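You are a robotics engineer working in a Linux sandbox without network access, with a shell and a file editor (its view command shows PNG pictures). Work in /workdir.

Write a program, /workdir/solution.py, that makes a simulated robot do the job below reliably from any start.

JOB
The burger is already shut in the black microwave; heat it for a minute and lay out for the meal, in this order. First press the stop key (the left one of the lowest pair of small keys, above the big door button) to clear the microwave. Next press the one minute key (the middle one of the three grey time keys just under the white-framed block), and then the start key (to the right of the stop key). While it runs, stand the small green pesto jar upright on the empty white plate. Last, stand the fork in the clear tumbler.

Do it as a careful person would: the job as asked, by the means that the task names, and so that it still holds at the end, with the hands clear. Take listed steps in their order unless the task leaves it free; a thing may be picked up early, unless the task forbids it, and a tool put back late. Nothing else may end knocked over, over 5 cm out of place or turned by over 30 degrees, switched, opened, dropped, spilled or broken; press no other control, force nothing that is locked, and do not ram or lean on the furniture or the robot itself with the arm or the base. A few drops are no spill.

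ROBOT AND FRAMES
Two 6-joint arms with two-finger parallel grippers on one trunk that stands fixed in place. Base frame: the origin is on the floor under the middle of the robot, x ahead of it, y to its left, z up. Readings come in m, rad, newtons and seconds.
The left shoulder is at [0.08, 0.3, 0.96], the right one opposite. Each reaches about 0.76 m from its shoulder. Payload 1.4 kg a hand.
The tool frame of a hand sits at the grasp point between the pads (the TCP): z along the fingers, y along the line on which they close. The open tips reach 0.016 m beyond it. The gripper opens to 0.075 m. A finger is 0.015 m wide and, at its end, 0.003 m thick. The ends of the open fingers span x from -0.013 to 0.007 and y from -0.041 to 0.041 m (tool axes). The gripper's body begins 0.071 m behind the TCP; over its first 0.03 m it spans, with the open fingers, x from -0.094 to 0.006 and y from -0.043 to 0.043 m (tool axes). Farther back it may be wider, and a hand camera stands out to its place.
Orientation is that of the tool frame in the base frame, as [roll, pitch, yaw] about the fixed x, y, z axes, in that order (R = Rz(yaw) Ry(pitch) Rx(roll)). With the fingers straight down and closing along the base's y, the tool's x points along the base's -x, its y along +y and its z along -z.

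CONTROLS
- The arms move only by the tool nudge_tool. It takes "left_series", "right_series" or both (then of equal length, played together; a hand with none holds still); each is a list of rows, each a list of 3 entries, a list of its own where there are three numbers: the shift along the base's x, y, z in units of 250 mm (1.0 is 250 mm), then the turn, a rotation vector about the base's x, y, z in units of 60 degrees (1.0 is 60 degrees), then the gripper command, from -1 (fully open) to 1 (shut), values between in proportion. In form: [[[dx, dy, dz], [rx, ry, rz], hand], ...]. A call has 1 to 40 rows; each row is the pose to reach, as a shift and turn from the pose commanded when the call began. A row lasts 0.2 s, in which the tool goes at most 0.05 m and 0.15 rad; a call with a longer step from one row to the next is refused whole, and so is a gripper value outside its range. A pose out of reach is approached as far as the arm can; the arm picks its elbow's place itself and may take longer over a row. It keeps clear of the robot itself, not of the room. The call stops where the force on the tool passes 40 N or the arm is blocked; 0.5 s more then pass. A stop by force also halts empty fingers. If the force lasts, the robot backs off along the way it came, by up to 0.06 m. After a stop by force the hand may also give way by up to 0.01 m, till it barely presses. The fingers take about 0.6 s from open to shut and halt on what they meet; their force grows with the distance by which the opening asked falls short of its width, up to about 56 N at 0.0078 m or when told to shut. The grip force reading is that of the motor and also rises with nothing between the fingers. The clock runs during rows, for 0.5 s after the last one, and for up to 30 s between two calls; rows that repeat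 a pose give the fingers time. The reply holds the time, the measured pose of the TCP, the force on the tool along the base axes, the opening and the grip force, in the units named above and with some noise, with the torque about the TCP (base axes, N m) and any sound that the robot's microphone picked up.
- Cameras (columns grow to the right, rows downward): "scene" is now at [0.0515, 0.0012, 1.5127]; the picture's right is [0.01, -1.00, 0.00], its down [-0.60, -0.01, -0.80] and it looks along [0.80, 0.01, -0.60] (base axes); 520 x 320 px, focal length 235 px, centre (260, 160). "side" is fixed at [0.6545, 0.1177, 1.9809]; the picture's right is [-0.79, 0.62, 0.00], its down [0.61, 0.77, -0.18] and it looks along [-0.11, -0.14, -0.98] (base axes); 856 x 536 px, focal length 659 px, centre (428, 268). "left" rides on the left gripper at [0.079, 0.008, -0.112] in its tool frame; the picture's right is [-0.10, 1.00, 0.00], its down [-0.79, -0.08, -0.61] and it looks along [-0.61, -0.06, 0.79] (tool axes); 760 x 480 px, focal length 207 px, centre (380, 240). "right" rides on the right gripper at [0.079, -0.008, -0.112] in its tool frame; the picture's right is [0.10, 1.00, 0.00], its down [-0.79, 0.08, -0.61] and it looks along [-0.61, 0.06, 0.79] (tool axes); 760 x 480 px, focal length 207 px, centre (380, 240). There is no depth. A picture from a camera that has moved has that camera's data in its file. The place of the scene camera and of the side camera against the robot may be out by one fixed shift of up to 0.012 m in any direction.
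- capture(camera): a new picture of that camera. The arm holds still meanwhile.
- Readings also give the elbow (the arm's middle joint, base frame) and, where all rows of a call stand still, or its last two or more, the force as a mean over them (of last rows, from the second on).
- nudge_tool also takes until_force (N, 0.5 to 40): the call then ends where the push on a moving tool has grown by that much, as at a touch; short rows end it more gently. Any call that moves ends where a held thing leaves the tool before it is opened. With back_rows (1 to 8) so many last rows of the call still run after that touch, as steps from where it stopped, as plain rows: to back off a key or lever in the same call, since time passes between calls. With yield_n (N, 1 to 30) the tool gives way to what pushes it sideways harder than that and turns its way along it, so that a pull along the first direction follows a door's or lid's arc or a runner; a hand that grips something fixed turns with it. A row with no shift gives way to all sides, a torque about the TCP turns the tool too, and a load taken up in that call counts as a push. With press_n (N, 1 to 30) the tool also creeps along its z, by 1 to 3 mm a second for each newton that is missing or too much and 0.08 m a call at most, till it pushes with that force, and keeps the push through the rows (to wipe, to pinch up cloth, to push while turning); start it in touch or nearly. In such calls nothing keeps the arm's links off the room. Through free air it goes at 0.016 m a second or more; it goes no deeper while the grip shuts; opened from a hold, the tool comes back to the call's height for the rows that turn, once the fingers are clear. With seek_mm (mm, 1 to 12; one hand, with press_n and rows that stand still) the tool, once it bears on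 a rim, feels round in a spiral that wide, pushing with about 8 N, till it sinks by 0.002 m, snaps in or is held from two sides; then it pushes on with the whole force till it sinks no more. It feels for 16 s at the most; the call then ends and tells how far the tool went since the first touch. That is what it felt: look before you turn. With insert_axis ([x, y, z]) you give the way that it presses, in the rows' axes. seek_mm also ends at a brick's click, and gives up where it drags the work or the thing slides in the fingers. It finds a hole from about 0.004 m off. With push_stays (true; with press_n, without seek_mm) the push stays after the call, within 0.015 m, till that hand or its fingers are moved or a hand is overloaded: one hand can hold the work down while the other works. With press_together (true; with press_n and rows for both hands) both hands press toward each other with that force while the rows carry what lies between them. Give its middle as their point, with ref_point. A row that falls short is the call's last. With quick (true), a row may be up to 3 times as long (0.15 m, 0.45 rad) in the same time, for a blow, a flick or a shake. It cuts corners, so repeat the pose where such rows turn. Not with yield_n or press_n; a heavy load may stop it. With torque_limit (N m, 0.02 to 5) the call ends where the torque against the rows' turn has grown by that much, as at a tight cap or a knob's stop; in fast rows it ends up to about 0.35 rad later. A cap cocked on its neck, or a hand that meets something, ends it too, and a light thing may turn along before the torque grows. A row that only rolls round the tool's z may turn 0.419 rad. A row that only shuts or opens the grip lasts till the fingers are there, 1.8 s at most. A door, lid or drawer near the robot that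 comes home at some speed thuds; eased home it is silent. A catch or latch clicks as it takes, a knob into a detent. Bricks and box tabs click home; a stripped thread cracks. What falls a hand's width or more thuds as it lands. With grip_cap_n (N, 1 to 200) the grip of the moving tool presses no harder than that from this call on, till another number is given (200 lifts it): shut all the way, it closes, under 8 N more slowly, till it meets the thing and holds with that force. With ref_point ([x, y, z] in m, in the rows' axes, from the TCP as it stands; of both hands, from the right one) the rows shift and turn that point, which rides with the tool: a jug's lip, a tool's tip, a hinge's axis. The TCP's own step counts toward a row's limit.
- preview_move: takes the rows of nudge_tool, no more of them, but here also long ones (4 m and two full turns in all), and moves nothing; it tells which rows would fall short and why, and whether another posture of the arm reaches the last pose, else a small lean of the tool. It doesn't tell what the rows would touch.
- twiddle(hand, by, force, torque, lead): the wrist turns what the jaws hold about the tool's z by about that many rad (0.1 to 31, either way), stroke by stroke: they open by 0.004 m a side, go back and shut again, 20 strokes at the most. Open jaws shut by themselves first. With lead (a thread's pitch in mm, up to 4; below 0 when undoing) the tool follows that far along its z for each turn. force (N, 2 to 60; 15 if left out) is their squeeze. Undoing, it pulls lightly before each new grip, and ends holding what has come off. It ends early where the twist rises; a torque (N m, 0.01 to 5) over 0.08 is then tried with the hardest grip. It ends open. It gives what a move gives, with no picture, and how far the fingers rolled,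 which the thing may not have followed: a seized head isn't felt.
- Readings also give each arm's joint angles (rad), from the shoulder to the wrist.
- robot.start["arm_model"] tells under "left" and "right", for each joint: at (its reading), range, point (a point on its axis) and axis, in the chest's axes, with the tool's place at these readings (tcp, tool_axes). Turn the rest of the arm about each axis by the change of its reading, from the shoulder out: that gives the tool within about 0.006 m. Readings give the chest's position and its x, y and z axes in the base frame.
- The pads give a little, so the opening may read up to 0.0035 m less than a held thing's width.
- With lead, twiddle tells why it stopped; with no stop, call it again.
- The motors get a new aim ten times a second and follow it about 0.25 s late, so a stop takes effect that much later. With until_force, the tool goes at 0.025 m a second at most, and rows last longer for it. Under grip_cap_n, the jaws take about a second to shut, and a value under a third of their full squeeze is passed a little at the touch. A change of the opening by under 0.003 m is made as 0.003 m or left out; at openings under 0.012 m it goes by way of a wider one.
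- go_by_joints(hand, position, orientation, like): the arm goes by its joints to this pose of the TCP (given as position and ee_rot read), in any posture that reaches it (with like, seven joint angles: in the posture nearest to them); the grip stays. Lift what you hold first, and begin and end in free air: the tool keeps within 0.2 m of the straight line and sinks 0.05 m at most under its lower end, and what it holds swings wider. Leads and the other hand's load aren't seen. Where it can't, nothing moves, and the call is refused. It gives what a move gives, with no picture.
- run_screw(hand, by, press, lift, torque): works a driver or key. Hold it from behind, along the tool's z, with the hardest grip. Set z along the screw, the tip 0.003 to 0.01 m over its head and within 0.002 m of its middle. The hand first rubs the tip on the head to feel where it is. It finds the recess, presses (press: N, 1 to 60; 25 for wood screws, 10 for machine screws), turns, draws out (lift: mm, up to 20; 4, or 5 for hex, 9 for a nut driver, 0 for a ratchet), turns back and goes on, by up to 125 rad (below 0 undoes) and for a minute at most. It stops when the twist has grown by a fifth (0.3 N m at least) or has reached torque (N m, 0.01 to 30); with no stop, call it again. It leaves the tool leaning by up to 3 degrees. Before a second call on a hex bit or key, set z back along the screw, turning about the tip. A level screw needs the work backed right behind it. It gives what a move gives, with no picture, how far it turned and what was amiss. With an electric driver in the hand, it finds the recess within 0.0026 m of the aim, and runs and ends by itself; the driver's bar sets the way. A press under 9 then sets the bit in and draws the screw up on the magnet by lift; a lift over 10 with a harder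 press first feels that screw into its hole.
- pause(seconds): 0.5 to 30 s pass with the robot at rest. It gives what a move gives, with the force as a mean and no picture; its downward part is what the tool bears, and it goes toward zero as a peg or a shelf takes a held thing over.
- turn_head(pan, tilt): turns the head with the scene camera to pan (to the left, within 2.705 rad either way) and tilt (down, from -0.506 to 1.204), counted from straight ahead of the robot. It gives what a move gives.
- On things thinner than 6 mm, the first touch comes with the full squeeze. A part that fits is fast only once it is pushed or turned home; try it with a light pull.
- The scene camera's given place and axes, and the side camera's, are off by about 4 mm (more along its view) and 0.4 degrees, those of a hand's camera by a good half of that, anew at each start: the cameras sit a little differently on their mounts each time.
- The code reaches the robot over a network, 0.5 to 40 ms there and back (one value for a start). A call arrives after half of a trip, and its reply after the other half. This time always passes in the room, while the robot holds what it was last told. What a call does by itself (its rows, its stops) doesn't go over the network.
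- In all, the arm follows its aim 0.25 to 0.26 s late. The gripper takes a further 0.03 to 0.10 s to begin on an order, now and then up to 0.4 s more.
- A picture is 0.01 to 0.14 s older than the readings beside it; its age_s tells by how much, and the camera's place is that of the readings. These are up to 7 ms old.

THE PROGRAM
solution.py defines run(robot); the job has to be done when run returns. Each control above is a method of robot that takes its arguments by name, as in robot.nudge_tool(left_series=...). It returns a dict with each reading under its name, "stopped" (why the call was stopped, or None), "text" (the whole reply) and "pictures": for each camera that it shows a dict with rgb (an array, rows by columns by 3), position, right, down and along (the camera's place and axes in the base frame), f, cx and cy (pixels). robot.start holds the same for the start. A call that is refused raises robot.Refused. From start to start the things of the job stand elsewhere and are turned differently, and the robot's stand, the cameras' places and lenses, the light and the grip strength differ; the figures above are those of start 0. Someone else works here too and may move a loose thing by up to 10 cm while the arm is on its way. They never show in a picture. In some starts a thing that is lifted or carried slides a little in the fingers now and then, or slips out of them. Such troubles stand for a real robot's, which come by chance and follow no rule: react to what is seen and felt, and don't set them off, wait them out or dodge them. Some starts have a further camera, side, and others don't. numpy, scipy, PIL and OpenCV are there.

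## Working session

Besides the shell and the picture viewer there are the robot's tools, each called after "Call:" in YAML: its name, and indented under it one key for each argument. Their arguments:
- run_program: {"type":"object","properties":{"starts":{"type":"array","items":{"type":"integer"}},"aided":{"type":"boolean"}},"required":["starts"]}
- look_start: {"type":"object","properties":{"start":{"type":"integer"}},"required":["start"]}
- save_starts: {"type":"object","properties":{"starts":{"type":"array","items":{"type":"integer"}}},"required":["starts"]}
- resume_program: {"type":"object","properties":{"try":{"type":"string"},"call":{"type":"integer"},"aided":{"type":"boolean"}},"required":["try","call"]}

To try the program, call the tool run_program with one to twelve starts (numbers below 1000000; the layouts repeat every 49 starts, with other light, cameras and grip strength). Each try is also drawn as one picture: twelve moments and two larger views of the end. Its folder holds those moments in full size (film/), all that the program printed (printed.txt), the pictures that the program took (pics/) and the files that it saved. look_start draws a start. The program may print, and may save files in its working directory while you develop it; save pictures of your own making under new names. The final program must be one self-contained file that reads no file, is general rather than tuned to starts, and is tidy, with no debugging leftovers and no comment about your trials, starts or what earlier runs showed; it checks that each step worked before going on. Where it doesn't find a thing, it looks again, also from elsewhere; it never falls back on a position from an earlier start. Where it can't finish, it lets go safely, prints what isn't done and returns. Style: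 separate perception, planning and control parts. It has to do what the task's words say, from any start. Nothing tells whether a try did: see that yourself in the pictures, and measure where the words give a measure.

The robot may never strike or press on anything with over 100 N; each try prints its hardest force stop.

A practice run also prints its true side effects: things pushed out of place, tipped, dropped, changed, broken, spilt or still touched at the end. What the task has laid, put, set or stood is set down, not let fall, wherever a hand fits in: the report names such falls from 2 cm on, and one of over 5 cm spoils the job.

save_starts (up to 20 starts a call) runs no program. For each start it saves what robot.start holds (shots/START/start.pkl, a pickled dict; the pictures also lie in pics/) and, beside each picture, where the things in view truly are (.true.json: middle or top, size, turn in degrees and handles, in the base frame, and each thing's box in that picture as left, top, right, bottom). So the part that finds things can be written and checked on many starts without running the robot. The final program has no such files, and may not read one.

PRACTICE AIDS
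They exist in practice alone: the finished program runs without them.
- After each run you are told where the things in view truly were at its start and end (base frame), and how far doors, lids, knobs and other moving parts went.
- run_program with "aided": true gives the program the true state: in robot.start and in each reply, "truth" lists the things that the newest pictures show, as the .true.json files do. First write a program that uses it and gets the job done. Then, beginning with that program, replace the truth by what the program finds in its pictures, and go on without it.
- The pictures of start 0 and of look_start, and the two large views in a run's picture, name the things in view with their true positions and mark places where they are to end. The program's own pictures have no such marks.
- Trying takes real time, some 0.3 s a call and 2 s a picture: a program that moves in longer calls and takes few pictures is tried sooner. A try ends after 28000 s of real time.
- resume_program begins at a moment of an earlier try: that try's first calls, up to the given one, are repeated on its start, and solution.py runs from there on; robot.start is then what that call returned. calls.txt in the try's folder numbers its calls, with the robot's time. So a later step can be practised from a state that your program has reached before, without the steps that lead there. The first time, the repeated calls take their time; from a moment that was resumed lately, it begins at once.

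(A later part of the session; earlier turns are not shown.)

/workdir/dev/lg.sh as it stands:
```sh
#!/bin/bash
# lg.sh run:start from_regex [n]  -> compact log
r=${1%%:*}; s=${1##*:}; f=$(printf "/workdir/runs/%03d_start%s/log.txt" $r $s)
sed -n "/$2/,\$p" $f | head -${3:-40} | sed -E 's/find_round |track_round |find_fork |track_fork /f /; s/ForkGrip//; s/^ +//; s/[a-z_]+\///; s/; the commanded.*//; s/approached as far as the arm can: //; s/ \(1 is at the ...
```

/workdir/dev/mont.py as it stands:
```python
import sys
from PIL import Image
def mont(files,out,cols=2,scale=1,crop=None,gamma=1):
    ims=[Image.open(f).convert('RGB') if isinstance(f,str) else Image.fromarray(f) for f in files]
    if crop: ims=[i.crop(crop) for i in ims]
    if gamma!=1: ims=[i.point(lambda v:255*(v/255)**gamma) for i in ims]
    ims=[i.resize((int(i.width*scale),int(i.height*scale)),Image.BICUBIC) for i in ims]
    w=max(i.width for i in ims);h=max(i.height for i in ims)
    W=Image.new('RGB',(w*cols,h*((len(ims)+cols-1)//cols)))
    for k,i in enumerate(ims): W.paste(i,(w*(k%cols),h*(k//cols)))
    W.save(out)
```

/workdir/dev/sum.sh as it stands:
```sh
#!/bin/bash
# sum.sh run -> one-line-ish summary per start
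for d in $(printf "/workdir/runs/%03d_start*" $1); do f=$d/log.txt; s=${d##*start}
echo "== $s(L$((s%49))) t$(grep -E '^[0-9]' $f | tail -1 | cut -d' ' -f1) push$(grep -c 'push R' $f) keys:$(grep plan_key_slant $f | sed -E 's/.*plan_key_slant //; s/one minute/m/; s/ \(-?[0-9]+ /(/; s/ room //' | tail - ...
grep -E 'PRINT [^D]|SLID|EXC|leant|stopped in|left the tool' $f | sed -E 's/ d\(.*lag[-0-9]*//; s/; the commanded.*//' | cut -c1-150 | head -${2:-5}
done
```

Call:
run_program:
  starts: [315,222,346,352,356,357,363,368,370,372,373,374]
  aided: true

```text
start 315: the program ran to its end; ended at 115 s after 126 calls; force stops 0; side effects: none; picture: runs/017_start315/film.png
truly, at the start (base frame, m): stop key middle [0.754, -0.289, 0.976], slid to -0.0 (shut 0.0, open 0.001); one min key middle [0.748, -0.309, 1.046], slid to -0.0 (shut 0.0, open 0.001); start key middle [0.743, -0.327, 0.977], slid to -0.0 (shut 0.0, open 0.001); green pesto jar middle [0.463, -0.228, 0.943], turned -45.0 degrees; side plate middle [0.457, 0.001, 0.91], turned 116.0 degrees; fork middle [0.477, 0.339, 0.911], turned -12.0 degrees; tumbler middle [0.54, 0.21, 0.946], turned -90.0 degrees; lid middle [0.463, -0.228, 0.983], turned -45.0 degrees; pasta bag middle [0.664, -0.409, 0.962], turned -180.0 degrees; microwave wall switch middle [0.666, -0.439, 1.046], turned to 10.0 degrees (shut -10.0, open 10.0); ten sec key middle [0.742, -0.329, 1.046], slid to -0.0 (shut 0.0, open 0.001); ready meal key middle [0.742, -0.329, 1.065], slid to -0.0 (shut 0.0, open 0.001); weight up key middle [0.744, -0.324, 1.012], slid to -0.0 (shut 0.0, open 0.001); time of day key middle [0.744, -0.324, 0.997], slid to -0.0 (shut 0.0, open 0.001); cook power key middle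 [0.748, -0.309, 1.031], slid to -0.0 (shut 0.0, open 0.001); hot drink key middle [0.748, -0.309, 1.065], slid to -0.0 (shut 0.0, open 0.001)
truly, at the end (base frame, m): stop key middle [0.754, -0.289, 0.976], slid to -0.0 (shut 0.0, open 0.001); one min key middle [0.748, -0.309, 1.046], slid to -0.0 (shut 0.0, open 0.001); start key middle [0.743, -0.327, 0.977], slid to -0.0 (shut 0.0, open 0.001); green pesto jar middle [0.463, 0.008, 0.949], turned -18.0 degrees; side plate middle [0.457, 0.001, 0.91], turned 116.0 degrees; fork middle [0.566, 0.213, 0.988], turned 9.0 degrees; tumbler middle [0.536, 0.208, 0.946], turned -91.0 degrees; microwave wall switch middle [0.666, -0.439, 1.046], turned to 10.0 degrees (shut -10.0, open 10.0); lid middle [0.463, 0.008, 0.989], turned -18.0 degrees
truly, parts that move: stop key slides from 0 (shut) to 1 (open) mm: -0 at the start, -0 to -0 on the way, -0 at the end; one min key slides from 0 (shut) to 1 (open) mm: -0 at the start, -0 to -0 on the way, -0 at the end; start key slides from 0 (shut) to 1 (open) mm: -0 at the start, -0 to -0 on the way, -0 at the end; microwave wall switch turns from -10 (shut) to 10 (open) degrees: 10 at the start, 10 to 10 on the way, 10 at the end; ten sec key slides from 0 (shut) to 1 (open) mm: -0 at the start, -0 to -0 on the way, -0 at the end; ready meal key slides from 0 (shut) to 1 (open) mm: -0 at the start, -0 to -0 on the way, -0 at the end; weight up key slides from 0 (shut) to 1 (open) mm: -0 at the start, -0 to -0 on the way, -0 at the end; time of day key slides from 0 (shut) to 1 (open) mm: -0 at the start, -0 to -0 on the way, -0 at the end
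Done.

start 222: the program ran to its end; ended at 152 s after 142 calls; force stops 0; side effects: none; picture: runs/017_start222/film.png
truly, at the start (base frame, m): green pesto jar middle [0.578, -0.245, 0.943], turned 20.0 degrees; side plate middle [0.608, -0.087, 0.91], turned -177.0 degrees; fork middle [0.369, 0.275, 0.911], turned 83.0 degrees; tumbler middle [0.529, 0.112, 0.946], turned -129.0 degrees; lid middle [0.578, -0.245, 0.983], turned 20.0 degrees; top drawer middle [0.592, 0.467, 0.779], slid to 0.0 (shut 0.0, open 0.475); second drawer middle [0.592, 0.467, 0.635], slid to 0.0 (shut 0.0, open 0.475); right cupboard door middle [0.394, -0.135, 0.51], turned to 0.0 degrees (shut 0.0, open 108.0); pasta bag middle [0.714, -0.409, 0.962], turned -180.0 degrees
truly, at the end (base frame, m): stop key middle [0.804, -0.289, 0.976], slid to -0.0 (shut 0.0, open 0.001); one min key middle [0.798, -0.309, 1.046], slid to -0.0 (shut 0.0, open 0.001); start key middle [0.793, -0.327, 0.977], slid to -0.0 (shut 0.0, open 0.001); green pesto jar middle [0.617, -0.085, 0.949], turned 37.0 degrees; side plate middle [0.608, -0.087, 0.91], turned -177.0 degrees; fork middle [0.555, 0.099, 0.99], turned 159.0 degrees; tumbler middle [0.526, 0.11, 0.946], turned -128.0 degrees; lid middle [0.617, -0.085, 0.989], turned 37.0 degrees
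truly, parts that move: top drawer slides from 0 (shut) to 475 (open) mm: 0 at the start, 0 to 0 on the way, 0 at the end; second drawer slides from 0 (shut) to 475 (open) mm: 0 at the start, 0 to 0 on the way, 0 at the end; right cupboard door turns from 0 (shut) to 108 (open) degrees: 0 at the start, 0 to 0 on the way, 0 at the end; stop key slides from 0 (shut) to 1 (open) mm: -0 at the start, -0 to -0 on the way, -0 at the end; one min key slides from 0 (shut) to 1 (open) mm: -0 at the start, -0 to -0 on the way, -0 at the end; start key slides from 0 (shut) to 1 (open) mm: -0 at the start, -0 to -0 on the way, -0 at the end; microwave wall switch turns from -10 (shut) to 10 (open) degrees: 10 at the start, 10 to 10 on the way, 10 at the end; pizza key slides from 0 (shut) to 1 (open) mm: -0 at the start, -0 to -0 on the way, -0 at the end
Setback: a move was cut short: stopped in row 4 (left hand): the held thing left the tool; the commanded pose 
Done.

start 346: the program ran to its end; ended at 117 s after 121 calls; force stops 0; side effects: none; picture: runs/017_start346/film.png
truly, at the start (base frame, m): stop key middle [0.804, -0.339, 0.976], slid to -0.0 (shut 0.0, open 0.001); one min key middle [0.798, -0.359, 1.046], slid to -0.0 (shut 0.0, open 0.001); start key middle [0.793, -0.377, 0.977], slid to -0.0 (shut 0.0, open 0.001); green pesto jar middle [0.415, -0.231, 0.943], turned 31.0 degrees; side plate middle [0.461, -0.024, 0.91], turned -176.0 degrees; fork middle [0.445, 0.298, 0.911], turned -132.0 degrees; tumbler middle [0.609, 0.206, 0.946], turned -84.0 degrees; lid middle [0.415, -0.231, 0.983], turned 30.0 degrees; top drawer middle [0.592, 0.417, 0.779], slid to 0.0 (shut 0.0, open 0.475); second drawer middle [0.592, 0.417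, 0.635], slid to 0.0 (shut 0.0, open 0.475); right cupboard door middle [0.394, -0.185, 0.51], turned to 0.0 degrees (shut 0.0, open 108.0); pasta bag middle [0.714, -0.459, 0.962], turned -180.0 degrees
truly, at the end (base frame, m): stop key middle [0.804, -0.339, 0.976], slid to -0.0 (shut 0.0, open 0.001); one min key middle [0.798, -0.359, 1.046], slid to -0.0 (shut 0.0, open 0.001); start key middle [0.793, -0.377, 0.977], slid to -0.0 (shut 0.0, open 0.001); green pesto jar middle [0.469, -0.021, 0.949], turned 56.0 degrees; side plate middle [0.461, -0.024, 0.91], turned -176.0 degrees; fork middle [0.64, 0.202, 0.99], turned 172.0 degrees; tumbler middle [0.609, 0.206, 0.946], turned -84.0 degrees; lid middle [0.469, -0.021, 0.989], turned 56.0 degrees
truly, parts that move: stop key slides from 0 (shut) to 1 (open) mm: -0 at the start, -0 to -0 on the way, -0 at the end; one min key slides from 0 (shut) to 1 (open) mm: -0 at the start, -0 to -0 on the way, -0 at the end; start key slides from 0 (shut) to 1 (open) mm: -0 at the start, -0 to -0 on the way, -0 at the end; top drawer slides from 0 (shut) to 475 (open) mm: 0 at the start, 0 to 0 on the way, 0 at the end; second drawer slides from 0 (shut) to 475 (open) mm: 0 at the start, 0 to 0 on the way, 0 at the end; right cupboard door turns from 0 (shut) to 108 (open) degrees: 0 at the start, 0 to 0 on the way, 0 at the end; pizza key slides from 0 (shut) to 1 (open) mm: -0 at the start, -0 to -0 on the way, -0 at the end; thaw by weight key slides from 0 (shut) to 1 (open) mm: -0 at the start, -0 to -0 on the way, -0 at the end
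Done.

start 352: the program ran to its end; ended at 112 s after 120 calls; force stops 0; side effects: none; picture: runs/017_start352/film.png
truly, at the start (base frame, m): stop key middle [0.804, -0.289, 0.976], slid to -0.0 (shut 0.0, open 0.001); start key middle [0.793, -0.327, 0.977], slid to -0.0 (shut 0.0, open 0.001); green pesto jar middle [0.532, -0.276, 0.943], turned -90.0 degrees; side plate middle [0.454, 0.018, 0.91], turned 95.0 degrees; fork middle [0.478, 0.294, 0.911], turned -74.0 degrees; tumbler middle [0.6, 0.264, 0.946], turned -59.0 degrees; lid middle [0.532, -0.276, 0.983], turned -90.0 degrees; top drawer middle [0.592, 0.467, 0.779], slid to 0.0 (shut 0.0, open 0.475); second drawer middle [0.592, 0.467, 0.635], slid to 0.0 (shut 0.0, open 0.475); right cupboard door middle [0.394, -0.135, 0.51], turned to 0.0 degrees (shut 0.0, open 108.0); pasta bag middle [0.714, -0.409, 0.962], turned -180.0 degrees
truly, at the end (base frame, m): stop key middle [0.804, -0.289, 0.976], slid to -0.0 (shut 0.0, open 0.001); one min key middle [0.798, -0.309, 1.046], slid to -0.0 (shut 0.0, open 0.001); start key middle [0.793, -0.327, 0.977], slid to -0.0 (shut 0.0, open 0.001); green pesto jar middle [0.458, 0.026, 0.949], turned -55.0 degrees; side plate middle [0.454, 0.018, 0.91], turned 95.0 degrees; fork middle [0.631, 0.262, 0.99], turned 178.0 degrees; tumbler middle [0.6, 0.264, 0.946], turned -59.0 degrees; lid middle [0.458, 0.026, 0.989], turned -55.0 degrees
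truly, parts that move: stop key slides from 0 (shut) to 1 (open) mm: -0 at the start, -0 to -0 on the way, -0 at the end; start key slides from 0 (shut) to 1 (open) mm: -0 at the start, -0 to -0 on the way, -0 at the end; top drawer slides from 0 (shut) to 475 (open) mm: 0 at the start, 0 to 0 on the way, 0 at the end; second drawer slides from 0 (shut) to 475 (open) mm: 0 at the start, 0 to 0 on the way, 0 at the end; right cupboard door turns from 0 (shut) to 108 (open) degrees: 0 at the start, 0 to 0 on the way, 0 at the end; one min key slides from 0 (shut) to 1 (open) mm: -0 at the start, -0 to -0 on the way, -0 at the end; thaw by weight key slides from 0 (shut) to 1 (open) mm: -0 at the start, -0 to -0 on the way, -0 at the end; pizza key slides from 0 (shut) to 1 (open) mm: -0 at the start, -0 to -0 on the way, -0 at the end
Done.

start 356: the program ran to its end; ended at 111 s after 127 calls; force stops 0; side effects: none; picture: runs/017_start356/film.png
truly, at the start (base frame, m): stop key middle [0.754, -0.339, 0.976], slid to -0.0 (shut 0.0, open 0.001); one min key middle [0.748, -0.359, 1.046], slid to -0.0 (shut 0.0, open 0.001); start key middle [0.743, -0.377, 0.977], slid to -0.0 (shut 0.0, open 0.001); green pesto jar middle [0.51, -0.339, 0.943], turned 115.0 degrees; side plate middle [0.494, -0.02, 0.91], turned 103.0 degrees; fork middle [0.357, 0.273, 0.911], turned -114.0 degrees; tumbler middle [0.535, 0.25, 0.946], turned -89.0 degrees; lid middle [0.51, -0.339, 0.983], turned 115.0 degrees; pasta bag middle [0.664, -0.459, 0.962], turned -180.0 degrees; microwave wall switch middle [0.666, -0.489, 1.046], turned to 10.0 degrees (shut -10.0, open 10.0); cook power key middle [0.748, -0.359, 1.031], slid to -0.0 (shut 0.0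, open 0.001); ten sec key middle [0.742, -0.379, 1.046], slid to -0.0 (shut 0.0, open 0.001); weight up key middle [0.744, -0.374, 1.012], slid to -0.0 (shut 0.0, open 0.001); hot drink key middle [0.748, -0.359, 1.065], slid to -0.0 (shut 0.0, open 0.001); ready meal key middle [0.742, -0.379, 1.065], slid to -0.0 (shut 0.0, open 0.001); ten min key middle [0.754, -0.338, 1.046], slid to -0.0 (shut 0.0, open 0.001)
truly, at the end (base frame, m): stop key middle [0.754, -0.339, 0.976], slid to -0.0 (shut 0.0, open 0.001); one min key middle [0.748, -0.359, 1.046], slid to -0.0 (shut 0.0, open 0.001); start key middle [0.743, -0.377, 0.977], slid to -0.0 (shut 0.0, open 0.001); green pesto jar middle [0.496, -0.019, 0.949], turned 153.0 degrees; side plate middle [0.494, -0.02, 0.91], turned 103.0 degrees; fork middle [0.566, 0.247, 0.991], turned 176.0 degrees; tumbler middle [0.535, 0.25, 0.946], turned -89.0 degrees; lid middle [0.496, -0.019, 0.989], turned 153.0 degrees; microwave wall switch middle [0.666, -0.489, 1.046], turned to 10.0 degrees (shut -10.0, open 10.0)
truly, parts that move: stop key slides from 0 (shut) to 1 (open) mm: -0 at the start, -0 to -0 on the way, -0 at the end; one min key slides from 0 (shut) to 1 (open) mm: -0 at the start, -0 to -0 on the way, -0 at the end; start key slides from 0 (shut) to 1 (open) mm: -0 at the start, -0 to -0 on the way, -0 at the end; microwave wall switch turns from -10 (shut) to 10 (open) degrees: 10 at the start, 10 to 10 on the way, 10 at the end; cook power key slides from 0 (shut) to 1 (open) mm: -0 at the start, -0 to -0 on the way, -0 at the end; ten sec key slides from 0 (shut) to 1 (open) mm: -0 at the start, -0 to -0 on the way, -0 at the end; weight up key slides from 0 (shut) to 1 (open) mm: -0 at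 the start, -0 to -0 on the way, -0 at the end; hot drink key slides from 0 (shut) to 1 (open) mm: -0 at the start, -0 to -0 on the way, -0 at the end
Done.

start 357: the program ran to its end; ended at 101 s after 111 calls; force stops 0; side effects: none; picture: runs/017_start357/film.png
truly, at the start (base frame, m): green pesto jar middle [0.524, -0.254, 0.943], turned -58.0 degrees; side plate middle [0.531, -0.042, 0.91], turned -80.0 degrees; fork middle [0.442, 0.207, 0.911], turned -117.0 degrees; tumbler middle [0.586, 0.267, 0.946], turned -105.0 degrees; lid middle [0.524, -0.254, 0.983], turned -58.0 degrees; top drawer middle [0.592, 0.417, 0.779], slid to 0.0 (shut 0.0, open 0.475); second drawer middle [0.592, 0.417, 0.635], slid to 0.0 (shut 0.0, open 0.475); right cupboard door middle [0.394, -0.185, 0.51], turned to 0.0 degrees (shut 0.0, open 108.0); pasta bag middle [0.714, -0.459, 0.962], turned -180.0 degrees
truly, at the end (base frame, m): stop key middle [0.804, -0.339, 0.976], slid to -0.0 (shut 0.0, open 0.001); one min key middle [0.798, -0.359, 1.046], slid to -0.0 (shut 0.0, open 0.001); start key middle [0.793, -0.377, 0.977], slid to -0.0 (shut 0.0, open 0.001); green pesto jar middle [0.521, -0.053, 0.949], turned -38.0 degrees; side plate middle [0.531, -0.042, 0.91], turned -80.0 degrees; fork middle [0.616, 0.268, 0.989], turned 7.0 degrees; tumbler middle [0.586, 0.267, 0.946], turned -105.0 degrees; lid middle [0.521, -0.053, 0.989], turned -38.0 degrees
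truly, parts that move: top drawer slides from 0 (shut) to 475 (open) mm: 0 at the start, 0 to 0 on the way, 0 at the end; second drawer slides from 0 (shut) to 475 (open) mm: 0 at the start, 0 to 0 on the way, 0 at the end; right cupboard door turns from 0 (shut) to 108 (open) degrees: 0 at the start, 0 to 0 on the way, 0 at the end; stop key slides from 0 (shut) to 1 (open) mm: -0 at the start, -0 to -0 on the way, -0 at the end; one min key slides from 0 (shut) to 1 (open) mm: -0 at the start, -0 to -0 on the way, -0 at the end; start key slides from 0 (shut) to 1 (open) mm: -0 at the start, -0 to -0 on the way, -0 at the end; pizza key slides from 0 (shut) to 1 (open) mm: -0 at the start, -0 to -0 on the way, -0 at the end; ready meal key slides from 0 (shut) to 1 (open) mm: -0 at the start, -0 to -0 on the way, -0 at the end
Done.

start 363: the program ran to its end; ended at 107 s after 120 calls; force stops 0; side effects: none; picture: runs/017_start363/film.png
truly, at the start (base frame, m): stop key middle [0.754, -0.289, 0.976], slid to -0.0 (shut 0.0, open 0.001); one min key middle [0.748, -0.309, 1.046], slid to -0.0 (shut 0.0, open 0.001); start key middle [0.743, -0.327, 0.977], slid to -0.0 (shut 0.0, open 0.001); green pesto jar middle [0.388, -0.12, 0.943], turned -106.0 degrees; side plate middle [0.511, 0.048, 0.91], turned 5.0 degrees; fork middle [0.345, 0.216, 0.911], turned -105.0 degrees; tumbler middle [0.444, 0.298, 0.946], turned 177.0 degrees; lid middle [0.388, -0.12, 0.983], turned -107.0 degrees; pasta bag middle [0.664, -0.409, 0.962], turned -180.0 degrees; microwave wall switch middle [0.666, -0.439, 1.046], turned to 10.0 degrees (shut -10.0, open 10.0); ten sec key middle [0.742, -0.329, 1.046], slid to -0.0 (shut 0.0, open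 0.001); weight up key middle [0.744, -0.324, 1.012], slid to -0.0 (shut 0.0, open 0.001); ready meal key middle [0.742, -0.329, 1.065], slid to -0.0 (shut 0.0, open 0.001); time of day key middle [0.744, -0.324, 0.997], slid to -0.0 (shut 0.0, open 0.001); cook power key middle [0.748, -0.309, 1.031], slid to -0.0 (shut 0.0, open 0.001); pizza key middle [0.742, -0.329, 1.081], slid to -0.0 (shut 0.0, open 0.001)
truly, at the end (base frame, m): stop key middle [0.754, -0.289, 0.976], slid to -0.0 (shut 0.0, open 0.001); one min key middle [0.748, -0.309, 1.046], slid to -0.0 (shut 0.0, open 0.001); start key middle [0.743, -0.327, 0.977], slid to -0.0 (shut 0.0, open 0.001); green pesto jar middle [0.503, 0.043, 0.949], turned -105.0 degrees; side plate middle [0.511, 0.048, 0.91], turned 4.0 degrees; fork middle [0.473, 0.304, 0.989], turned 7.0 degrees; tumbler middle [0.444, 0.298, 0.946], turned 177.0 degrees; microwave wall switch middle [0.666, -0.439, 1.046], turned to 10.0 degrees (shut -10.0, open 10.0); pasta bag middle [0.664, -0.409, 0.962], turned -180.0 degrees
truly, parts that move: stop key slides from 0 (shut) to 1 (open) mm: -0 at the start, -0 to -0 on the way, -0 at the end; one min key slides from 0 (shut) to 1 (open) mm: -0 at the start, -0 to -0 on the way, -0 at the end; start key slides from 0 (shut) to 1 (open) mm: -0 at the start, -0 to -0 on the way, -0 at the end; microwave wall switch turns from -10 (shut) to 10 (open) degrees: 10 at the start, 10 to 10 on the way, 10 at the end; ten sec key slides from 0 (shut) to 1 (open) mm: -0 at the start, -0 to -0 on the way, -0 at the end; weight up key slides from 0 (shut) to 1 (open) mm: -0 at the start, -0 to -0 on the way, -0 at the end; ready meal key slides from 0 (shut) to 1 (open) mm: -0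 at the start, -0 to -0 on the way, -0 at the end; time of day key slides from 0 (shut) to 1 (open) mm: -0 at the start, -0 to -0 on the way, -0 at the end
Done.

start 368: the program ran to its end; ended at 118 s after 127 calls; force stops 0; side effects: none; picture: runs/017_start368/film.png
truly, at the start (base frame, m): stop key middle [0.804, -0.389, 0.976], slid to -0.0 (shut 0.0, open 0.001); one min key middle [0.798, -0.409, 1.046], slid to -0.0 (shut 0.0, open 0.001); start key middle [0.793, -0.427, 0.977], slid to -0.0 (shut 0.0, open 0.001); green pesto jar middle [0.538, -0.308, 0.943], turned -143.0 degrees; side plate middle [0.464, -0.069, 0.91], turned -138.0 degrees; fork middle [0.386, 0.216, 0.911], turned 101.0 degrees; tumbler middle [0.559, 0.23, 0.946], turned 25.0 degrees; lid middle [0.538, -0.308, 0.983], turned -143.0 degrees; top drawer middle [0.592, 0.367, 0.779], slid to 0.0 (shut 0.0, open 0.475); second drawer middle [0.592, 0.367, 0.635], slid to 0.0 (shut 0.0, open 0.475); right cupboard door middle [0.394, -0.235, 0.51], turned to 0.0 degrees (shut 0.0, open 108.0)
truly, at the end (base frame, m): stop key middle [0.804, -0.389, 0.976], slid to -0.0 (shut 0.0, open 0.001); one min key middle [0.798, -0.409, 1.046], slid to -0.0 (shut 0.0, open 0.001); start key middle [0.793, -0.427, 0.977], slid to -0.0 (shut 0.0, open 0.001); green pesto jar middle [0.466, -0.067, 0.949], turned -113.0 degrees; side plate middle [0.464, -0.069, 0.91], turned -138.0 degrees; fork middle [0.59, 0.229, 0.99], turned 176.0 degrees; tumbler middle [0.559, 0.23, 0.946], turned 25.0 degrees; lid middle [0.466, -0.067, 0.989], turned -113.0 degrees
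truly, parts that move: stop key slides from 0 (shut) to 1 (open) mm: -0 at the start, -0 to -0 on the way, -0 at the end; one min key slides from 0 (shut) to 1 (open) mm: -0 at the start, -0 to -0 on the way, -0 at the end; start key slides from 0 (shut) to 1 (open) mm: -0 at the start, -0 to -0 on the way, -0 at the end; top drawer slides from 0 (shut) to 475 (open) mm: 0 at the start, 0 to 0 on the way, 0 at the end; second drawer slides from 0 (shut) to 475 (open) mm: 0 at the start, 0 to 0 on the way, 0 at the end; right cupboard door turns from 0 (shut) to 108 (open) degrees: 0 at the start, 0 to 0 on the way, 0 at the end; thaw by weight key slides from 0 (shut) to 1 (open) mm: -0 at the start, -0 to -0 on the way, -0 at the end; pizza key slides from 0 (shut) to 1 (open) mm: -0 at the start, -0 to -0 on the way, -0 at the end
Done.

start 370: the program ran to its end; ended at 106 s after 114 calls; force stops 0; side effects: none; picture: runs/017_start370/film.png
truly, at the start (base frame, m): stop key middle [0.804, -0.289, 0.976], slid to -0.0 (shut 0.0, open 0.001); one min key middle [0.798, -0.309, 1.046], slid to -0.0 (shut 0.0, open 0.001); start key middle [0.793, -0.327, 0.977], slid to -0.0 (shut 0.0, open 0.001); green pesto jar middle [0.501, -0.237, 0.943], turned 100.0 degrees; side plate middle [0.483, -0.014, 0.91], turned 3.0 degrees; fork middle [0.494, 0.286, 0.911], turned -108.0 degrees; tumbler middle [0.597, 0.227, 0.946], turned -103.0 degrees; lid middle [0.501, -0.237, 0.983], turned 100.0 degrees; top drawer middle [0.592, 0.467, 0.779], slid to 0.0 (shut 0.0, open 0.475); second drawer middle [0.592, 0.467, 0.635], slid to 0.0 (shut 0.0, open 0.475); right cupboard door middle [0.394, -0.135, 0.51], turned to 0.0 degrees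 (shut 0.0, open 108.0); pasta bag middle [0.714, -0.409, 0.962], turned -180.0 degrees
truly, at the end (base frame, m): stop key middle [0.804, -0.289, 0.976], slid to -0.0 (shut 0.0, open 0.001); one min key middle [0.798, -0.309, 1.046], slid to -0.0 (shut 0.0, open 0.001); start key middle [0.793, -0.327, 0.977], slid to -0.0 (shut 0.0, open 0.001); green pesto jar middle [0.493, -0.009, 0.949], turned 126.0 degrees; side plate middle [0.483, -0.014, 0.91], turned 3.0 degrees; fork middle [0.629, 0.224, 0.991], turned 169.0 degrees; tumbler middle [0.597, 0.227, 0.946], turned -103.0 degrees; lid middle [0.493, -0.009, 0.989], turned 126.0 degrees
truly, parts that move: stop key slides from 0 (shut) to 1 (open) mm: -0 at the start, -0 to -0 on the way, -0 at the end; one min key slides from 0 (shut) to 1 (open) mm: -0 at the start, -0 to -0 on the way, -0 at the end; start key slides from 0 (shut) to 1 (open) mm: -0 at the start, -0 to -0 on the way, -0 at the end; top drawer slides from 0 (shut) to 475 (open) mm: 0 at the start, 0 to 0 on the way, 0 at the end; second drawer slides from 0 (shut) to 475 (open) mm: 0 at the start, 0 to 0 on the way, 0 at the end; right cupboard door turns from 0 (shut) to 108 (open) degrees: 0 at the start, 0 to 0 on the way, 0 at the end; thaw by weight key slides from 0 (shut) to 1 (open) mm: -0 at the start, -0 to -0 on the way, -0 at the end; pizza key slides from 0 (shut) to 1 (open) mm: -0 at the start, -0 to -0 on the way, -0 at the end
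Done.

start 372: the program ran to its end; ended at 101 s after 117 calls; force stops 0; side effects: none; picture: runs/017_start372/film.png
truly, at the start (base frame, m): stop key middle [0.804, -0.389, 0.976], slid to -0.0 (shut 0.0, open 0.001); start key middle [0.793, -0.427, 0.977], slid to -0.0 (shut 0.0, open 0.001); green pesto jar middle [0.497, -0.361, 0.943], turned 69.0 degrees; side plate middle [0.541, -0.172, 0.91], turned 162.0 degrees; fork middle [0.45, 0.247, 0.911], turned 158.0 degrees; tumbler middle [0.534, 0.117, 0.946], turned -176.0 degrees; lid middle [0.497, -0.361, 0.983], turned 69.0 degrees; top drawer middle [0.592, 0.367, 0.779], slid to 0.0 (shut 0.0, open 0.475); second drawer middle [0.592, 0.367, 0.635], slid to 0.0 (shut 0.0, open 0.475); right cupboard door middle [0.394, -0.235, 0.51], turned to 0.0 degrees (shut 0.0, open 108.0)
truly, at the end (base frame, m): stop key middle [0.804, -0.389, 0.976], slid to -0.0 (shut 0.0, open 0.001); one min key middle [0.798, -0.409, 1.046], slid to -0.0 (shut 0.0, open 0.001); start key middle [0.793, -0.427, 0.977], slid to -0.0 (shut 0.0, open 0.001); green pesto jar middle [0.546, -0.173, 0.949], turned 91.0 degrees; side plate middle [0.541, -0.172, 0.91], turned 162.0 degrees; fork middle [0.566, 0.107, 0.99], turned 157.0 degrees; tumbler middle [0.537, 0.119, 0.946], turned -179.0 degrees; lid middle [0.546, -0.173, 0.989], turned 91.0 degrees
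truly, parts that move: stop key slides from 0 (shut) to 1 (open) mm: -0 at the start, -0 to -0 on the way, -0 at the end; start key slides from 0 (shut) to 1 (open) mm: -0 at the start, -0 to -0 on the way, -0 at the end; top drawer slides from 0 (shut) to 475 (open) mm: 0 at the start, 0 to 0 on the way, 0 at the end; second drawer slides from 0 (shut) to 475 (open) mm: 0 at the start, 0 to 0 on the way, 0 at the end; right cupboard door turns from 0 (shut) to 108 (open) degrees: 0 at the start, 0 to 0 on the way, 0 at the end; one min key slides from 0 (shut) to 1 (open) mm: -0 at the start, -0 to -0 on the way, -0 at the end; pizza key slides from 0 (shut) to 1 (open) mm: -0 at the start, -0 to -0 on the way, -0 at the end; thaw by weight key slides from 0 (shut) to 1 (open) mm: -0 at the start, -0 to -0 on the way, -0 at the end
Done.

start 373: the program ran to its end; ended at 116 s after 121 calls; force stops 0; side effects: none; picture: runs/017_start373/film.png
truly, at the start (base frame, m): stop key middle [0.754, -0.339, 0.976], slid to -0.0 (shut 0.0, open 0.001); one min key middle [0.748, -0.359, 1.046], slid to -0.0 (shut 0.0, open 0.001); start key middle [0.743, -0.377, 0.977], slid to -0.0 (shut 0.0, open 0.001); green pesto jar middle [0.366, -0.18, 0.943], turned 5.0 degrees; side plate middle [0.554, -0.078, 0.91], turned 77.0 degrees; fork middle [0.324, 0.077, 0.911], turned 90.0 degrees; tumbler middle [0.536, 0.291, 0.946], turned 135.0 degrees; lid middle [0.366, -0.18, 0.983], turned 5.0 degrees; pasta bag middle [0.664, -0.459, 0.962], turned -180.0 degrees; microwave wall switch middle [0.666, -0.489, 1.046], turned to 10.0 degrees (shut -10.0, open 10.0); cook power key middle [0.748, -0.359, 1.031], slid to -0.0 (shut 0.0, open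 0.001); weight up key middle [0.744, -0.374, 1.012], slid to -0.0 (shut 0.0, open 0.001); ten sec key middle [0.742, -0.379, 1.046], slid to -0.0 (shut 0.0, open 0.001); weight down key middle [0.752, -0.343, 1.012], slid to -0.0 (shut 0.0, open 0.001); time of day key middle [0.744, -0.374, 0.997], slid to -0.0 (shut 0.0, open 0.001); ready meal key middle [0.742, -0.379, 1.065], slid to -0.0 (shut 0.0, open 0.001)
truly, at the end (base frame, m): stop key middle [0.754, -0.339, 0.976], slid to -0.0 (shut 0.0, open 0.001); one min key middle [0.748, -0.359, 1.046], slid to -0.0 (shut 0.0, open 0.001); start key middle [0.743, -0.377, 0.977], slid to -0.0 (shut 0.0, open 0.001); green pesto jar middle [0.555, -0.077, 0.949], turned 6.0 degrees; side plate middle [0.554, -0.078, 0.91], turned 77.0 degrees; fork middle [0.567, 0.293, 0.99], turned -178.0 degrees; tumbler middle [0.536, 0.291, 0.946], turned 135.0 degrees; lid middle [0.555, -0.077, 0.989], turned 6.0 degrees; microwave wall switch middle [0.666, -0.489, 1.046], turned to 10.0 degrees (shut -10.0, open 10.0); pasta bag middle [0.664, -0.459, 0.962], turned -180.0 degrees; thaw by weight key middle [0.744, -0.374, 1.101], slid to -0.0 (shut 0.0, open 0.001)
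truly, parts that move: stop key slides from 0 (shut) to 1 (open) mm: -0 at the start, -0 to -0 on the way, -0 at the end; one min key slides from 0 (shut) to 1 (open) mm: -0 at the start, -0 to -0 on the way, -0 at the end; start key slides from 0 (shut) to 1 (open) mm: -0 at the start, -0 to -0 on the way, -0 at the end; microwave wall switch turns from -10 (shut) to 10 (open) degrees: 10 at the start, 10 to 10 on the way, 10 at the end; cook power key slides from 0 (shut) to 1 (open) mm: -0 at the start, -0 to -0 on the way, -0 at the end; weight up key slides from 0 (shut) to 1 (open) mm: -0 at the start, -0 to -0 on the way, -0 at the end; ten sec key slides from 0 (shut) to 1 (open) mm: -0 at the start, -0 to -0 on the way, -0 at the end; weight down key slides from 0 (shut) to 1 (open) mm: -0 at the start, -0 to -0 on the way, -0 at the end
Done.

start 374: the program ran to its end; ended at 103 s after 111 calls; force stops 0; side effects: none; picture: runs/017_start374/film.png
truly, at the start (base frame, m): stop key middle [0.804, -0.289, 0.976], slid to -0.0 (shut 0.0, open 0.001); one min key middle [0.798, -0.309, 1.046], slid to -0.0 (shut 0.0, open 0.001); start key middle [0.793, -0.327, 0.977], slid to -0.0 (shut 0.0, open 0.001); green pesto jar middle [0.595, -0.153, 0.943], turned 97.0 degrees; side plate middle [0.56, 0.045, 0.91], turned -87.0 degrees; fork middle [0.446, 0.359, 0.911], turned 118.0 degrees; tumbler middle [0.604, 0.219, 0.946], turned -177.0 degrees; lid middle [0.595, -0.153, 0.983], turned 97.0 degrees; top drawer middle [0.592, 0.467, 0.779], slid to 0.0 (shut 0.0, open 0.475); second drawer middle [0.592, 0.467, 0.635], slid to 0.0 (shut 0.0, open 0.475); right cupboard door middle [0.394, -0.135, 0.51], turned to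 0.0 degrees (shut 0.0, open 108.0); pasta bag middle [0.714, -0.409, 0.962], turned -180.0 degrees
truly, at the end (base frame, m): stop key middle [0.804, -0.289, 0.976], slid to -0.0 (shut 0.0, open 0.001); one min key middle [0.798, -0.309, 1.046], slid to -0.0 (shut 0.0, open 0.001); start key middle [0.793, -0.327, 0.977], slid to -0.0 (shut 0.0, open 0.001); green pesto jar middle [0.56, 0.045, 0.949], turned 117.0 degrees; side plate middle [0.56, 0.045, 0.91], turned -87.0 degrees; fork middle [0.634, 0.213, 0.99], turned 169.0 degrees; tumbler middle [0.604, 0.219, 0.946], turned -177.0 degrees
truly, parts that move: stop key slides from 0 (shut) to 1 (open) mm: -0 at the start, -0 to -0 on the way, -0 at the end; one min key slides from 0 (shut) to 1 (open) mm: -0 at the start, -0 to -0 on the way, -0 at the end; start key slides from 0 (shut) to 1 (open) mm: -0 at the start, -0 to -0 on the way, -0 at the end; top drawer slides from 0 (shut) to 475 (open) mm: 0 at the start, 0 to 0 on the way, 0 at the end; second drawer slides from 0 (shut) to 475 (open) mm: 0 at the start, 0 to 0 on the way, 0 at the end; right cupboard door turns from 0 (shut) to 108 (open) degrees: 0 at the start, 0 to 0 on the way, 0 at the end; thaw by weight key slides from 0 (shut) to 1 (open) mm: -0 at the start, -0 to -0 on the way, -0 at the end; pizza key slides from 0 (shut) to 1 (open) mm: -0 at the start, -0 to -0 on the way, -0 at the end
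Done.
```

```bash
cd /workdir; dev/sum.sh 17 3 | sed -E 's/keys:.*(spare| \()/ \1/' | cut -c1-170; dev/lg.sh 17:222 'take_fork L' 30 | cut -c1-150; dev/lg.sh 17:357 'e plate.*right\|right.*e plate' 16 | cut -c1-130
```

```text
== 222(L26) t152.3 push15   (True,0,0)(True,0,0)(True,0,0) stand 0.78
   #28 find_held_jar SLID by(-0 0 -6)
85.5 stand_fork/take_fork L n4 in(28 -6 39) tilt0/p89 stopped in row 4 (left hand): the held thing left the tool
PRINT Setback: a move was cut short: stopped in row 4 (left hand): the held thing left the tool
== 315(L21) t114.8 push15   (False,25,0)(False,5,0) stand 0.75
== 346(L3) t117.0 push15   (True,0,0)(True,0,0) stand 0.76
== 352(L9) t111.5 push15   (True,0,0) stand 0.71
== 356(L13) t110.9 push15   (True,0,0) stand 0.69
   #34 find_held_jar SLID by(-0 -0 -20)
== 357(L14) t100.8 push14   (False,0,0) stand 0.66
   #33 find_held_jar SLID by(0 -0 -9)
== 363(L20) t106.7 push15   (False,0,0) stand 0.69
   #33 find_held_jar SLID by(-0 -0 -37)
   #34 find_held_jar SLID by(-0 -0 -8)
== 368(L25) t117.8 push15   (True,0,0)(True,0,0) stand 0.68
== 370(L27) t105.8 push15   (True,0,5) stand 0.76
   #29 find_held_jar SLID by(-0 0 5)
== 372(L29) t101.3 push15   (True,5,0) stand 0.77
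   #32 find_held_jar SLID by(0 0 5)
== 373(L30) t116.3 push15   (True,0,0)(True,5,0) stand 0.77
== 374(L31) t102.9 push15   (True,0,0) stand 0.79
   #28 find_held_jar SLID by(0 -0 -7)
85 take_fork L n4 d(0 -0 55) p(369 243 949) F(0 -0 -1) w0 lag-6 in(28 -6 39) tilt0/p89 stopped in row 4 (left hand): the held thing left the tool
PRINT Setback: a move was cut short: stopped in row 4 (left hand): the held thing left the tool
86 set_fingers L n2 d(0 0 0) p(369 243 949) F(-1 0 -1) w0 lag0
87 steer L n3 d(0 -0 60) p(368 243 1007) F(-3 1 -2) w0 lag-2
92 park L n22 d(-209 337 140) p(159 578 1149) F(2 1 5) w0 lag-1
#42 f scene tumbler 0.57 (524 105 900) err(-5 -7)
#43 f scene fork 0.67 (335 270 900) h268 err(-34 -5) -175
95 travel L n10 d(81 -299 -47) p(242 279 1105) F(2 1 3) w32 lag2
#44 f left fork 0.85 (376 274 900) h82 err(7 -1) -1
#44 plan_fork_grip (tines_down=True, tilt=0, lean=0)
99 travel L n12 d(107 -20 -69) p(345 260 1035) F(-2 1 -1) w32 lag2
#45 f left fork 0.88 (373 265 902) h82 err(4 -10) -1
#45 f left fork 0.43 (381 270 896) h81 err(12 -5) -2
#45 f left fork 0.88 (377 272 899) h81 err(8 -3) -2
103 steer L n4 d(26 1 -63) p(373 262 972) F(-5 0 -3) w32 lag1
TRUE fork (382 245 911) y 85 tilt 0 [0.9, 0.922]
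TRUE fork (384 240 911) y 85 tilt 0 [0.9, 0.922]
#46 f left fork 0.91 (374 264 900) h82 err(-10 24) -3
#46 f left fork 0.35 (376 264 895) h82 err(-8 24) -3
#46 f left fork 0.91 (374 265 899) h82 err(-10 25) -3
106 steer L n3 d(-4 -30 -34) p(371 234 940) F(-3 2 -0) w32 lag5
TRUE fork (402 206 911) y 85 tilt 0 [0.9, 0.922]
#47 f left fork 0.34 (375 263 900) h255 err(-27 57) 170
#47 f left fork 0.54 (408 197 896) h84 err(6 -9) -1
#47 f left fork 0.92 (404 200 900) h82 err(2 -6) -3
111 travel L n15 d(-71 49 174) p(300 281 1107) F(-0 -1 -2) w32 lag-3
#48 f left fork 0.77 (407 208 899) h80 err(5 2) -5
#48 plan_fork_grip (tines_down=True, tilt=0, lean=0)
116 travel L n13 d(80 -80 -78) p(376 200 1035) F(-1 0 1) w32 lag3
#49 f left fork 0.92 (409 201 900) h81 err(7 -5) -4
#34 f right e plate 0.92 (528 -35 918) err(-3 7)
51 steer R n1 d(-13 1 -8) p(532 -31 967) F(7 3 -2) w57 lag-32 in(18 -11 -4) tilt8/p44
51 lower R n1 d(0 0 -6) p(533 -31 964) F(8 3 -2) w57 lag-29 in(17 -11 -4) tilt8/p44
52 lower R n1 d(0 0 -6) p(534 -32 962) F(10 6 -1) w57 lag-26 in(18 -10 -4) tilt8/p43
53 lower R n1 d(0 0 -6) p(537 -29 961) F(8 4 1) w57 lag-20 in(18 -11 -4) tilt6/p42
54 set_down R n2 d(0 0 11) p(532 -32 962) F(-3 -0 -7) w57 lag-31 in(17 -11 -4) tilt8/p44
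55 set_fingers R n2 d(0 0 0) p(538 -28 977) F(2 1 -1) w74 lag-16
TRUE green pesto jar (521 -53 949) y -38 tilt 0 [0.906, 0.992]
56 set_jar_down R n5 d(-85 -50 113) p(456 -75 1095) F(-0 -1 -4) w74 lag-11
#35 f right sto jar 0.79 (527 -46 922) err(6 7)
#35 f right e plate 0.67 (529 -38 916) err(-2 4)
59 park R n8 d(-154 -253 93) p(301 -329 1202) F(-1 -2 3) w74 lag3
#36 f scene tumbler 0.61 (594 277 900) err(8 10)
#37 f scene fork 0.72 (448 215 900) h241 err(6 8) -2
63 travel L n11 d(213 -348 -39) p(374 231 1107) F(-4 0 -4) w32 lag-3
#38 f left fork 0.78 (467 196 901) h240 err(25 -11) -3
```

```bash
cd /workdir; dev/lg.sh 17:363 'set_fingers R' 34 | cut -c1-120; dev/lg.sh 17:356 'SLID' 14 | cut -c1-120; dev/lg.sh 17:357 'set_fingers R' 12 | cut -c1-120; for s in 315 346 368 373; do echo == $s; dev/lg.sh 17:$s 'plan_fork' 26 | grep -E 'TRUE|fork [01]|plan' | cut -c1-80 | head -12; done
```

```text
41 set_fingers R n2 d(0 0 0) p(397 -112 938) F(-3 -2 -0) w58 lag2
#25 f scene e plate 0.98 (505 54 900) err(-6 6)
43 steer R n3 d(0 0 39) p(386 -119 952) F(-1 -0 -6) w58 lag-23 in(3 -3 -12) tilt7/p46
44 steer R n2 d(0 0 24) p(388 -118 976) F(1 0 -6) w58 lag-24 in(3 -3 -11) tilt7/p46
45 steer R n3 d(30 44 1) p(416 -77 983) F(-5 -4 -5) w58 lag-18 in(3 -4 -11) tilt6/p45
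46 steer R n3 d(31 45 -5) p(446 -33 977) F(-5 -4 -6) w58 lag-19 in(4 -4 -11) tilt6/p44
48 steer R n3 d(31 45 0) p(482 13 976) F(-5 -5 -6) w58 lag-20 in(4 -4 -10) tilt4/p42
49 steer R n2 d(13 22 0) p(496 35 977) F(-6 -6 -6) w58 lag-20 in(4 -5 -11) tilt5/p43
50 steer R n2 d(13 22 -0) p(515 61 988) F(-5 -4 -1) w59 lag-9 in(38 -7 16) tilt0/p40
#33 find_held_jar SLID by(-0 -0 -37)
52 steer R n2 d(0 0 26) p(511 58 1003) F(-8 -7 -7) w48 lag-21 in(40 -7 16) tilt2/p42
#34 find_held_jar SLID by(-0 -0 -8)
53 steer R n2 d(0 0 19) p(512 58 1025) F(-7 -7 -8) w48 lag-18 in(39 -6 15) tilt2/p42
#36 f right e plate 0.98 (509 56 909) err(-2 8)
54 steer R n1 d(0 0 -14) p(513 60 1013) F(-2 -2 -2) w48 lag-15 in(40 -7 15) tilt3/p42
55 lower R n2 d(0 0 -10) p(513 59 998) F(6 5 2) w48 lag-20 in(41 -6 16) tilt3/p43
56 lower R n1 d(0 0 -6) p(513 59 991) F(3 2 -1) w48 lag-21 in(40 -6 16) tilt3/p43
56 lower R n1 d(0 0 -6) p(516 62 990) F(5 4 1) w48 lag-16 in(41 -7 15) tilt2/p42
57 lower R n1 d(0 0 -6) p(516 62 990) F(1 1 1) w48 lag-10 in(40 -7 15) tilt2/p41
58 set_down R n2 d(0 0 11) p(512 59 991) F(-7 -6 -6) w48 lag-20 in(40 -7 16) tilt3/p42
59 set_fingers R n2 d(0 0 0) p(517 63 999) F(-0 0 -1) w73 lag-12
61 set_jar_down R n5 d(-75 -62 124) p(442 2 1139) F(-7 -8 -9) w73 lag4
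#37 f right sto jar 0.81 (511 50 907) err(6 5)
#37 f right e plate 0.54 (508 47 907) err(-3 -1)
64 park R n9 d(-143 -334 64) p(298 -329 1199) F(1 -0 5) w73 lag-0
#38 f scene tumbler 0.68 (436 302 900) err(-8 4)
#39 f scene fork 0.79 (339 221 900) h256 err(-6 5) 1
67 travel L n12 d(105 -338 -39) p(264 242 1109) F(-3 3 -5) w32 lag-1
#40 f left fork 0.81 (339 226 898) h258 err(-6 10) 3
#40 plan_fork_grip (tines_down=False, tilt=0, lean=0)
71 travel L n12 d(47 -16 -79) p(312 226 1033) F(0 1 2) w32 lag3
#41 f left fork 0.83 (347 221 896) h258 err(2 5) 3
#41 f left fork 0.41 (374 307 893) h257 err(29 91) 2
#41 f left fork 0.83 (365 294 900) h437 err(20 78) -178
#34 find_held_jar SLID by(-0 -0 -20)
52 steer R n2 d(0 0 20) p(509 -68 998) F(-3 -2 -5) w59 lag-21 in(3 -3 -6) tilt2/p43
53 steer R n2 d(-1 28 2) p(507 -43 1000) F(-9 -6 -7) w59 lag-20 in(3 -3 -6) tilt1/p42
54 steer R n2 d(-1 31 -0) p(507 -11 1001) F(2 -0 -2) w59 lag-19 in(4 -4 -6) tilt1/p43
#38 f right e plate 0.98 (494 -15 909) err(0 5)
56 steer R n1 d(-7 0 -14) p(499 -12 974) F(8 5 -1) w59 lag-31 in(4 -4 -5) tilt2/p44
56 lower R n1 d(0 0 -6) p(499 -11 969) F(6 4 -2) w59 lag-31 in(4 -4 -5) tilt2/p44
57 lower R n1 d(0 0 -6) p(500 -11 966) F(8 3 -2) w59 lag-28 in(4 -3 -6) tilt2/p43
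58 lower R n1 d(0 0 -6) p(499 -12 960) F(4 3 -2) w59 lag-27 in(4 -4 -7) tilt2/p43
59 lower R n1 d(0 0 -6) p(499 -11 955) F(-2 -1 -4) w59 lag-26 in(4 -4 -6) tilt2/p43
59 lower R n1 d(0 0 -6) p(499 -11 953) F(3 2 -0) w59 lag-23 in(4 -5 -6) tilt1/p43
60 lower R n1 d(0 0 -6) p(499 -11 949) F(4 2 -0) w59 lag-20 in(4 -4 -6) tilt1/p43
61 lower R n1 d(0 0 -6) p(500 -10 948) F(5 2 0) w59 lag-16 in(3 -3 -6) tilt1/p42
62 set_down R n2 d(0 0 10) p(499 -10 948) F(-1 -2 -6) w59 lag-26 in(4 -5 -6) tilt1/p42
40 set_fingers R n2 d(0 0 0) p(532 -250 947) F(-1 -2 0) w57 lag3
#25 f scene e plate 0.98 (538 -37 900) err(7 5)
41 steer R n3 d(0 0 40) p(521 -251 959) F(-1 -1 -7) w57 lag-25 in(8 -4 -3) tilt6/p47
42 steer R n2 d(0 0 27) p(524 -252 984) F(0 0 -6) w57 lag-28 in(8 -2 -3) tilt6/p47
44 steer R n3 d(4 54 3) p(526 -198 999) F(-1 -0 -2) w57 lag-17 in(8 -5 -3) tilt4/p45
45 steer R n3 d(5 54 -11) p(530 -145 984) F(-1 -1 -3) w57 lag-20 in(10 -7 -3) tilt5/p45
47 steer R n3 d(5 55 3) p(539 -89 990) F(3 1 -2) w57 lag-17 in(11 -8 -3) tilt4/p43
48 steer R n2 d(1 27 -2) p(538 -65 984) F(-5 -3 -5) w57 lag-21 in(12 -10 -3) tilt4/p43
49 steer R n2 d(4 30 3) p(545 -34 990) F(-7 -3 -6) w57 lag-18 in(17 -11 -4) tilt6/p42
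#33 find_held_jar SLID by(0 -0 -9)
#34 f right e plate 0.92 (528 -35 918) err(-3 7)
51 steer R n1 d(-13 1 -8) p(532 -31 967) F(7 3 -2) w57 lag-32 in(18 -11 -4) tilt8/p44
== 315
#39 plan_fork_grip (tines_down=False, tilt=25, lean=0)
#40 f left fork 0.82 (478 329 896) h342 err(1 -10) -6
#40 f left fork 0.72 (448 337 897) h342 err(-29 -2) -6
#40 f left fork 0.80 (466 332 898) h343 err(-11 -7) -5
TRUE fork (432 401 911) y -7 tilt 0 [0.9, 0.922]
#41 f left fork 0.32 (480 333 899) h338 err(48 -68) -15
#41 f left fork 0.46 (557 376 897) h175 err(125 -25) -178
#41 f left fork 0.53 (558 376 896) h175 err(126 -25) -178
#42 f left fork 0.71 (451 402 891) h349 err(19 1) -4
#42 plan_fork_grip (tines_down=False, tilt=5, lean=0)
#43 f left fork 0.82 (440 391 893) h347 err(8 -10) -6
#43 f left fork 0.84 (437 387 889) h347 err(5 -14) -6
== 346
#38 plan_fork_grip (tines_down=True, tilt=0, lean=0)
#39 f left fork 0.87 (442 299 895) h229 err(-3 1) 1
#39 f left fork 0.88 (441 297 894) h229 err(-4 -1) 1
#39 f left fork 0.87 (442 298 895) h229 err(-3 -0) 1
TRUE fork (434 240 911) y -131 tilt 0 [0.9, 0.922]
#40 f left fork 0.40 (452 274 896) h229 err(18 34) 0
#40 f left fork 0.59 (434 232 893) h231 err(-0 -8) 2
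#40 f left fork 0.91 (433 233 895) h231 err(-1 -7) 2
TRUE fork (428 209 911) y -131 tilt 0 [0.9, 0.922]
#41 f left fork 0.87 (426 202 895) h231 err(-2 -7) 2
#41 plan_fork_grip (tines_down=True, tilt=0, lean=0)
#42 f left fork 0.90 (426 210 897) h231 err(-2 1) 2
== 368
#40 plan_fork_grip (tines_down=True, tilt=0, lean=0)
#41 f left fork 0.88 (385 206 903) h103 err(-1 -10) 2
#41 f left fork 0.31 (458 231 900) h331 err(72 15) -130
#41 f left fork 0.41 (467 223 902) h333 err(81 7) -128
TRUE fork (437 203 911) y 100 tilt 0 [0.9, 0.922]
#42 f left fork 0.36 (383 201 900) h120 err(-54 -2) 20
#42 f left fork 0.28 (404 299 896) h293 err(-33 96) -167
#42 f left fork 0.65 (415 277 897) h467 err(-22 74) 7
#43 f left fork 0.83 (429 191 903) h103 err(-8 -12) 3
#43 plan_fork_grip (tines_down=True, tilt=0, lean=0)
#44 f left fork 0.88 (435 187 900) h101 err(-2 -16) 1
#44 f left fork 0.35 (599 13 897) h140 err(162 -190) 40
== 373
#39 plan_fork_grip (tines_down=True, tilt=0, lean=0)
#40 f left fork 0.93 (322 87 899) h91 err(-2 10) 1
#40 f left fork 0.50 (328 49 890) h93 err(4 -28) 3
#40 f left fork 0.88 (325 71 893) h92 err(1 -6) 2
TRUE fork (324 47 911) y 90 tilt 0 [0.9, 0.922]
#41 f left fork 0.94 (324 87 900) h91 err(-0 40) 1
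#41 f left fork 0.38 (329 90 896) h92 err(5 43) 2
#41 f left fork 0.93 (324 87 899) h91 err(0 40) 1
TRUE fork (325 4 911) y 90 tilt 0 [0.9, 0.922]
#42 f left fork 0.67 (325 86 900) h273 err(0 82) -177
#42 f left fork 0.20 (303 109 896) h281 err(-22 105) -169
#42 f left fork 0.74 (303 104 898) h281 err(-22 100) -169
```

```bash
cd /workdir; dev/lg.sh 17:373 'plan_fork' 32 | cut -c1-100 | grep -v '^#.* 0\.[0-5]'; cd dev; python show.py 3 0.55 17:373 40 41 42 17:222 45 46 47
```

```text
#39 plan_fork_grip (tines_down=True, tilt=0, lean=0)
70 travel L n7 d(44 -41 -83) p(304 86 1029) F(0 -0 1) w32 lag3
#40 f left fork 0.93 (322 87 899) h91 err(-2 10) 1
#40 f left fork 0.88 (325 71 893) h92 err(1 -6) 2
73 steer L n4 d(18 -2 -59) p(321 83 968) F(-5 5 -4) w32 lag1
TRUE fork (324 47 911) y 90 tilt 0 [0.9, 0.922]
#41 f left fork 0.94 (324 87 900) h91 err(-0 40) 1
#41 f left fork 0.93 (324 87 899) h91 err(0 40) 1
76 steer L n3 d(3 -29 -31) p(325 58 937) F(-3 4 -2) w32 lag1
TRUE fork (325 4 911) y 90 tilt 0 [0.9, 0.922]
#42 f left fork 0.67 (325 86 900) h273 err(0 82) -177
#42 f left fork 0.74 (303 104 898) h281 err(-22 100) -169
80 travel L n9 d(-61 78 174) p(267 130 1110) F(0 -1 -0) w32 lag0
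#43 f left fork 0.88 (314 17 900) h92 err(-11 13) 2
#43 plan_fork_grip (tines_down=True, tilt=5, lean=0)
83 travel L n7 d(33 -102 -83) p(297 34 1027) F(-3 4 -4) w32 lag0
#44 f left fork 0.92 (321 10 899) h92 err(-4 6) 2
86 steer L n4 d(23 -22 -60) p(320 8 968) F(0 0 1) w32 lag2
#45 f left fork 0.93 (326 6 897) h91 err(1 2) 1
89 steer L n3 d(5 -32 -33) p(328 -21 936) F(-7 10 -4) w32 lag3
#46 f left fork 0.92 (325 5 897) h91 err(0 1) 1
#46 f left fork 0.79 (479 -50 897) h57 err(154 -54) -33
92 steer L n1 d(-2 -4 -11) p(326 -28 925) F(2 -4 1) w32 lag4
92 lower L n1 d(0 0 -6) p(326 -28 918) F(1 -2 2) w32 lag3
```

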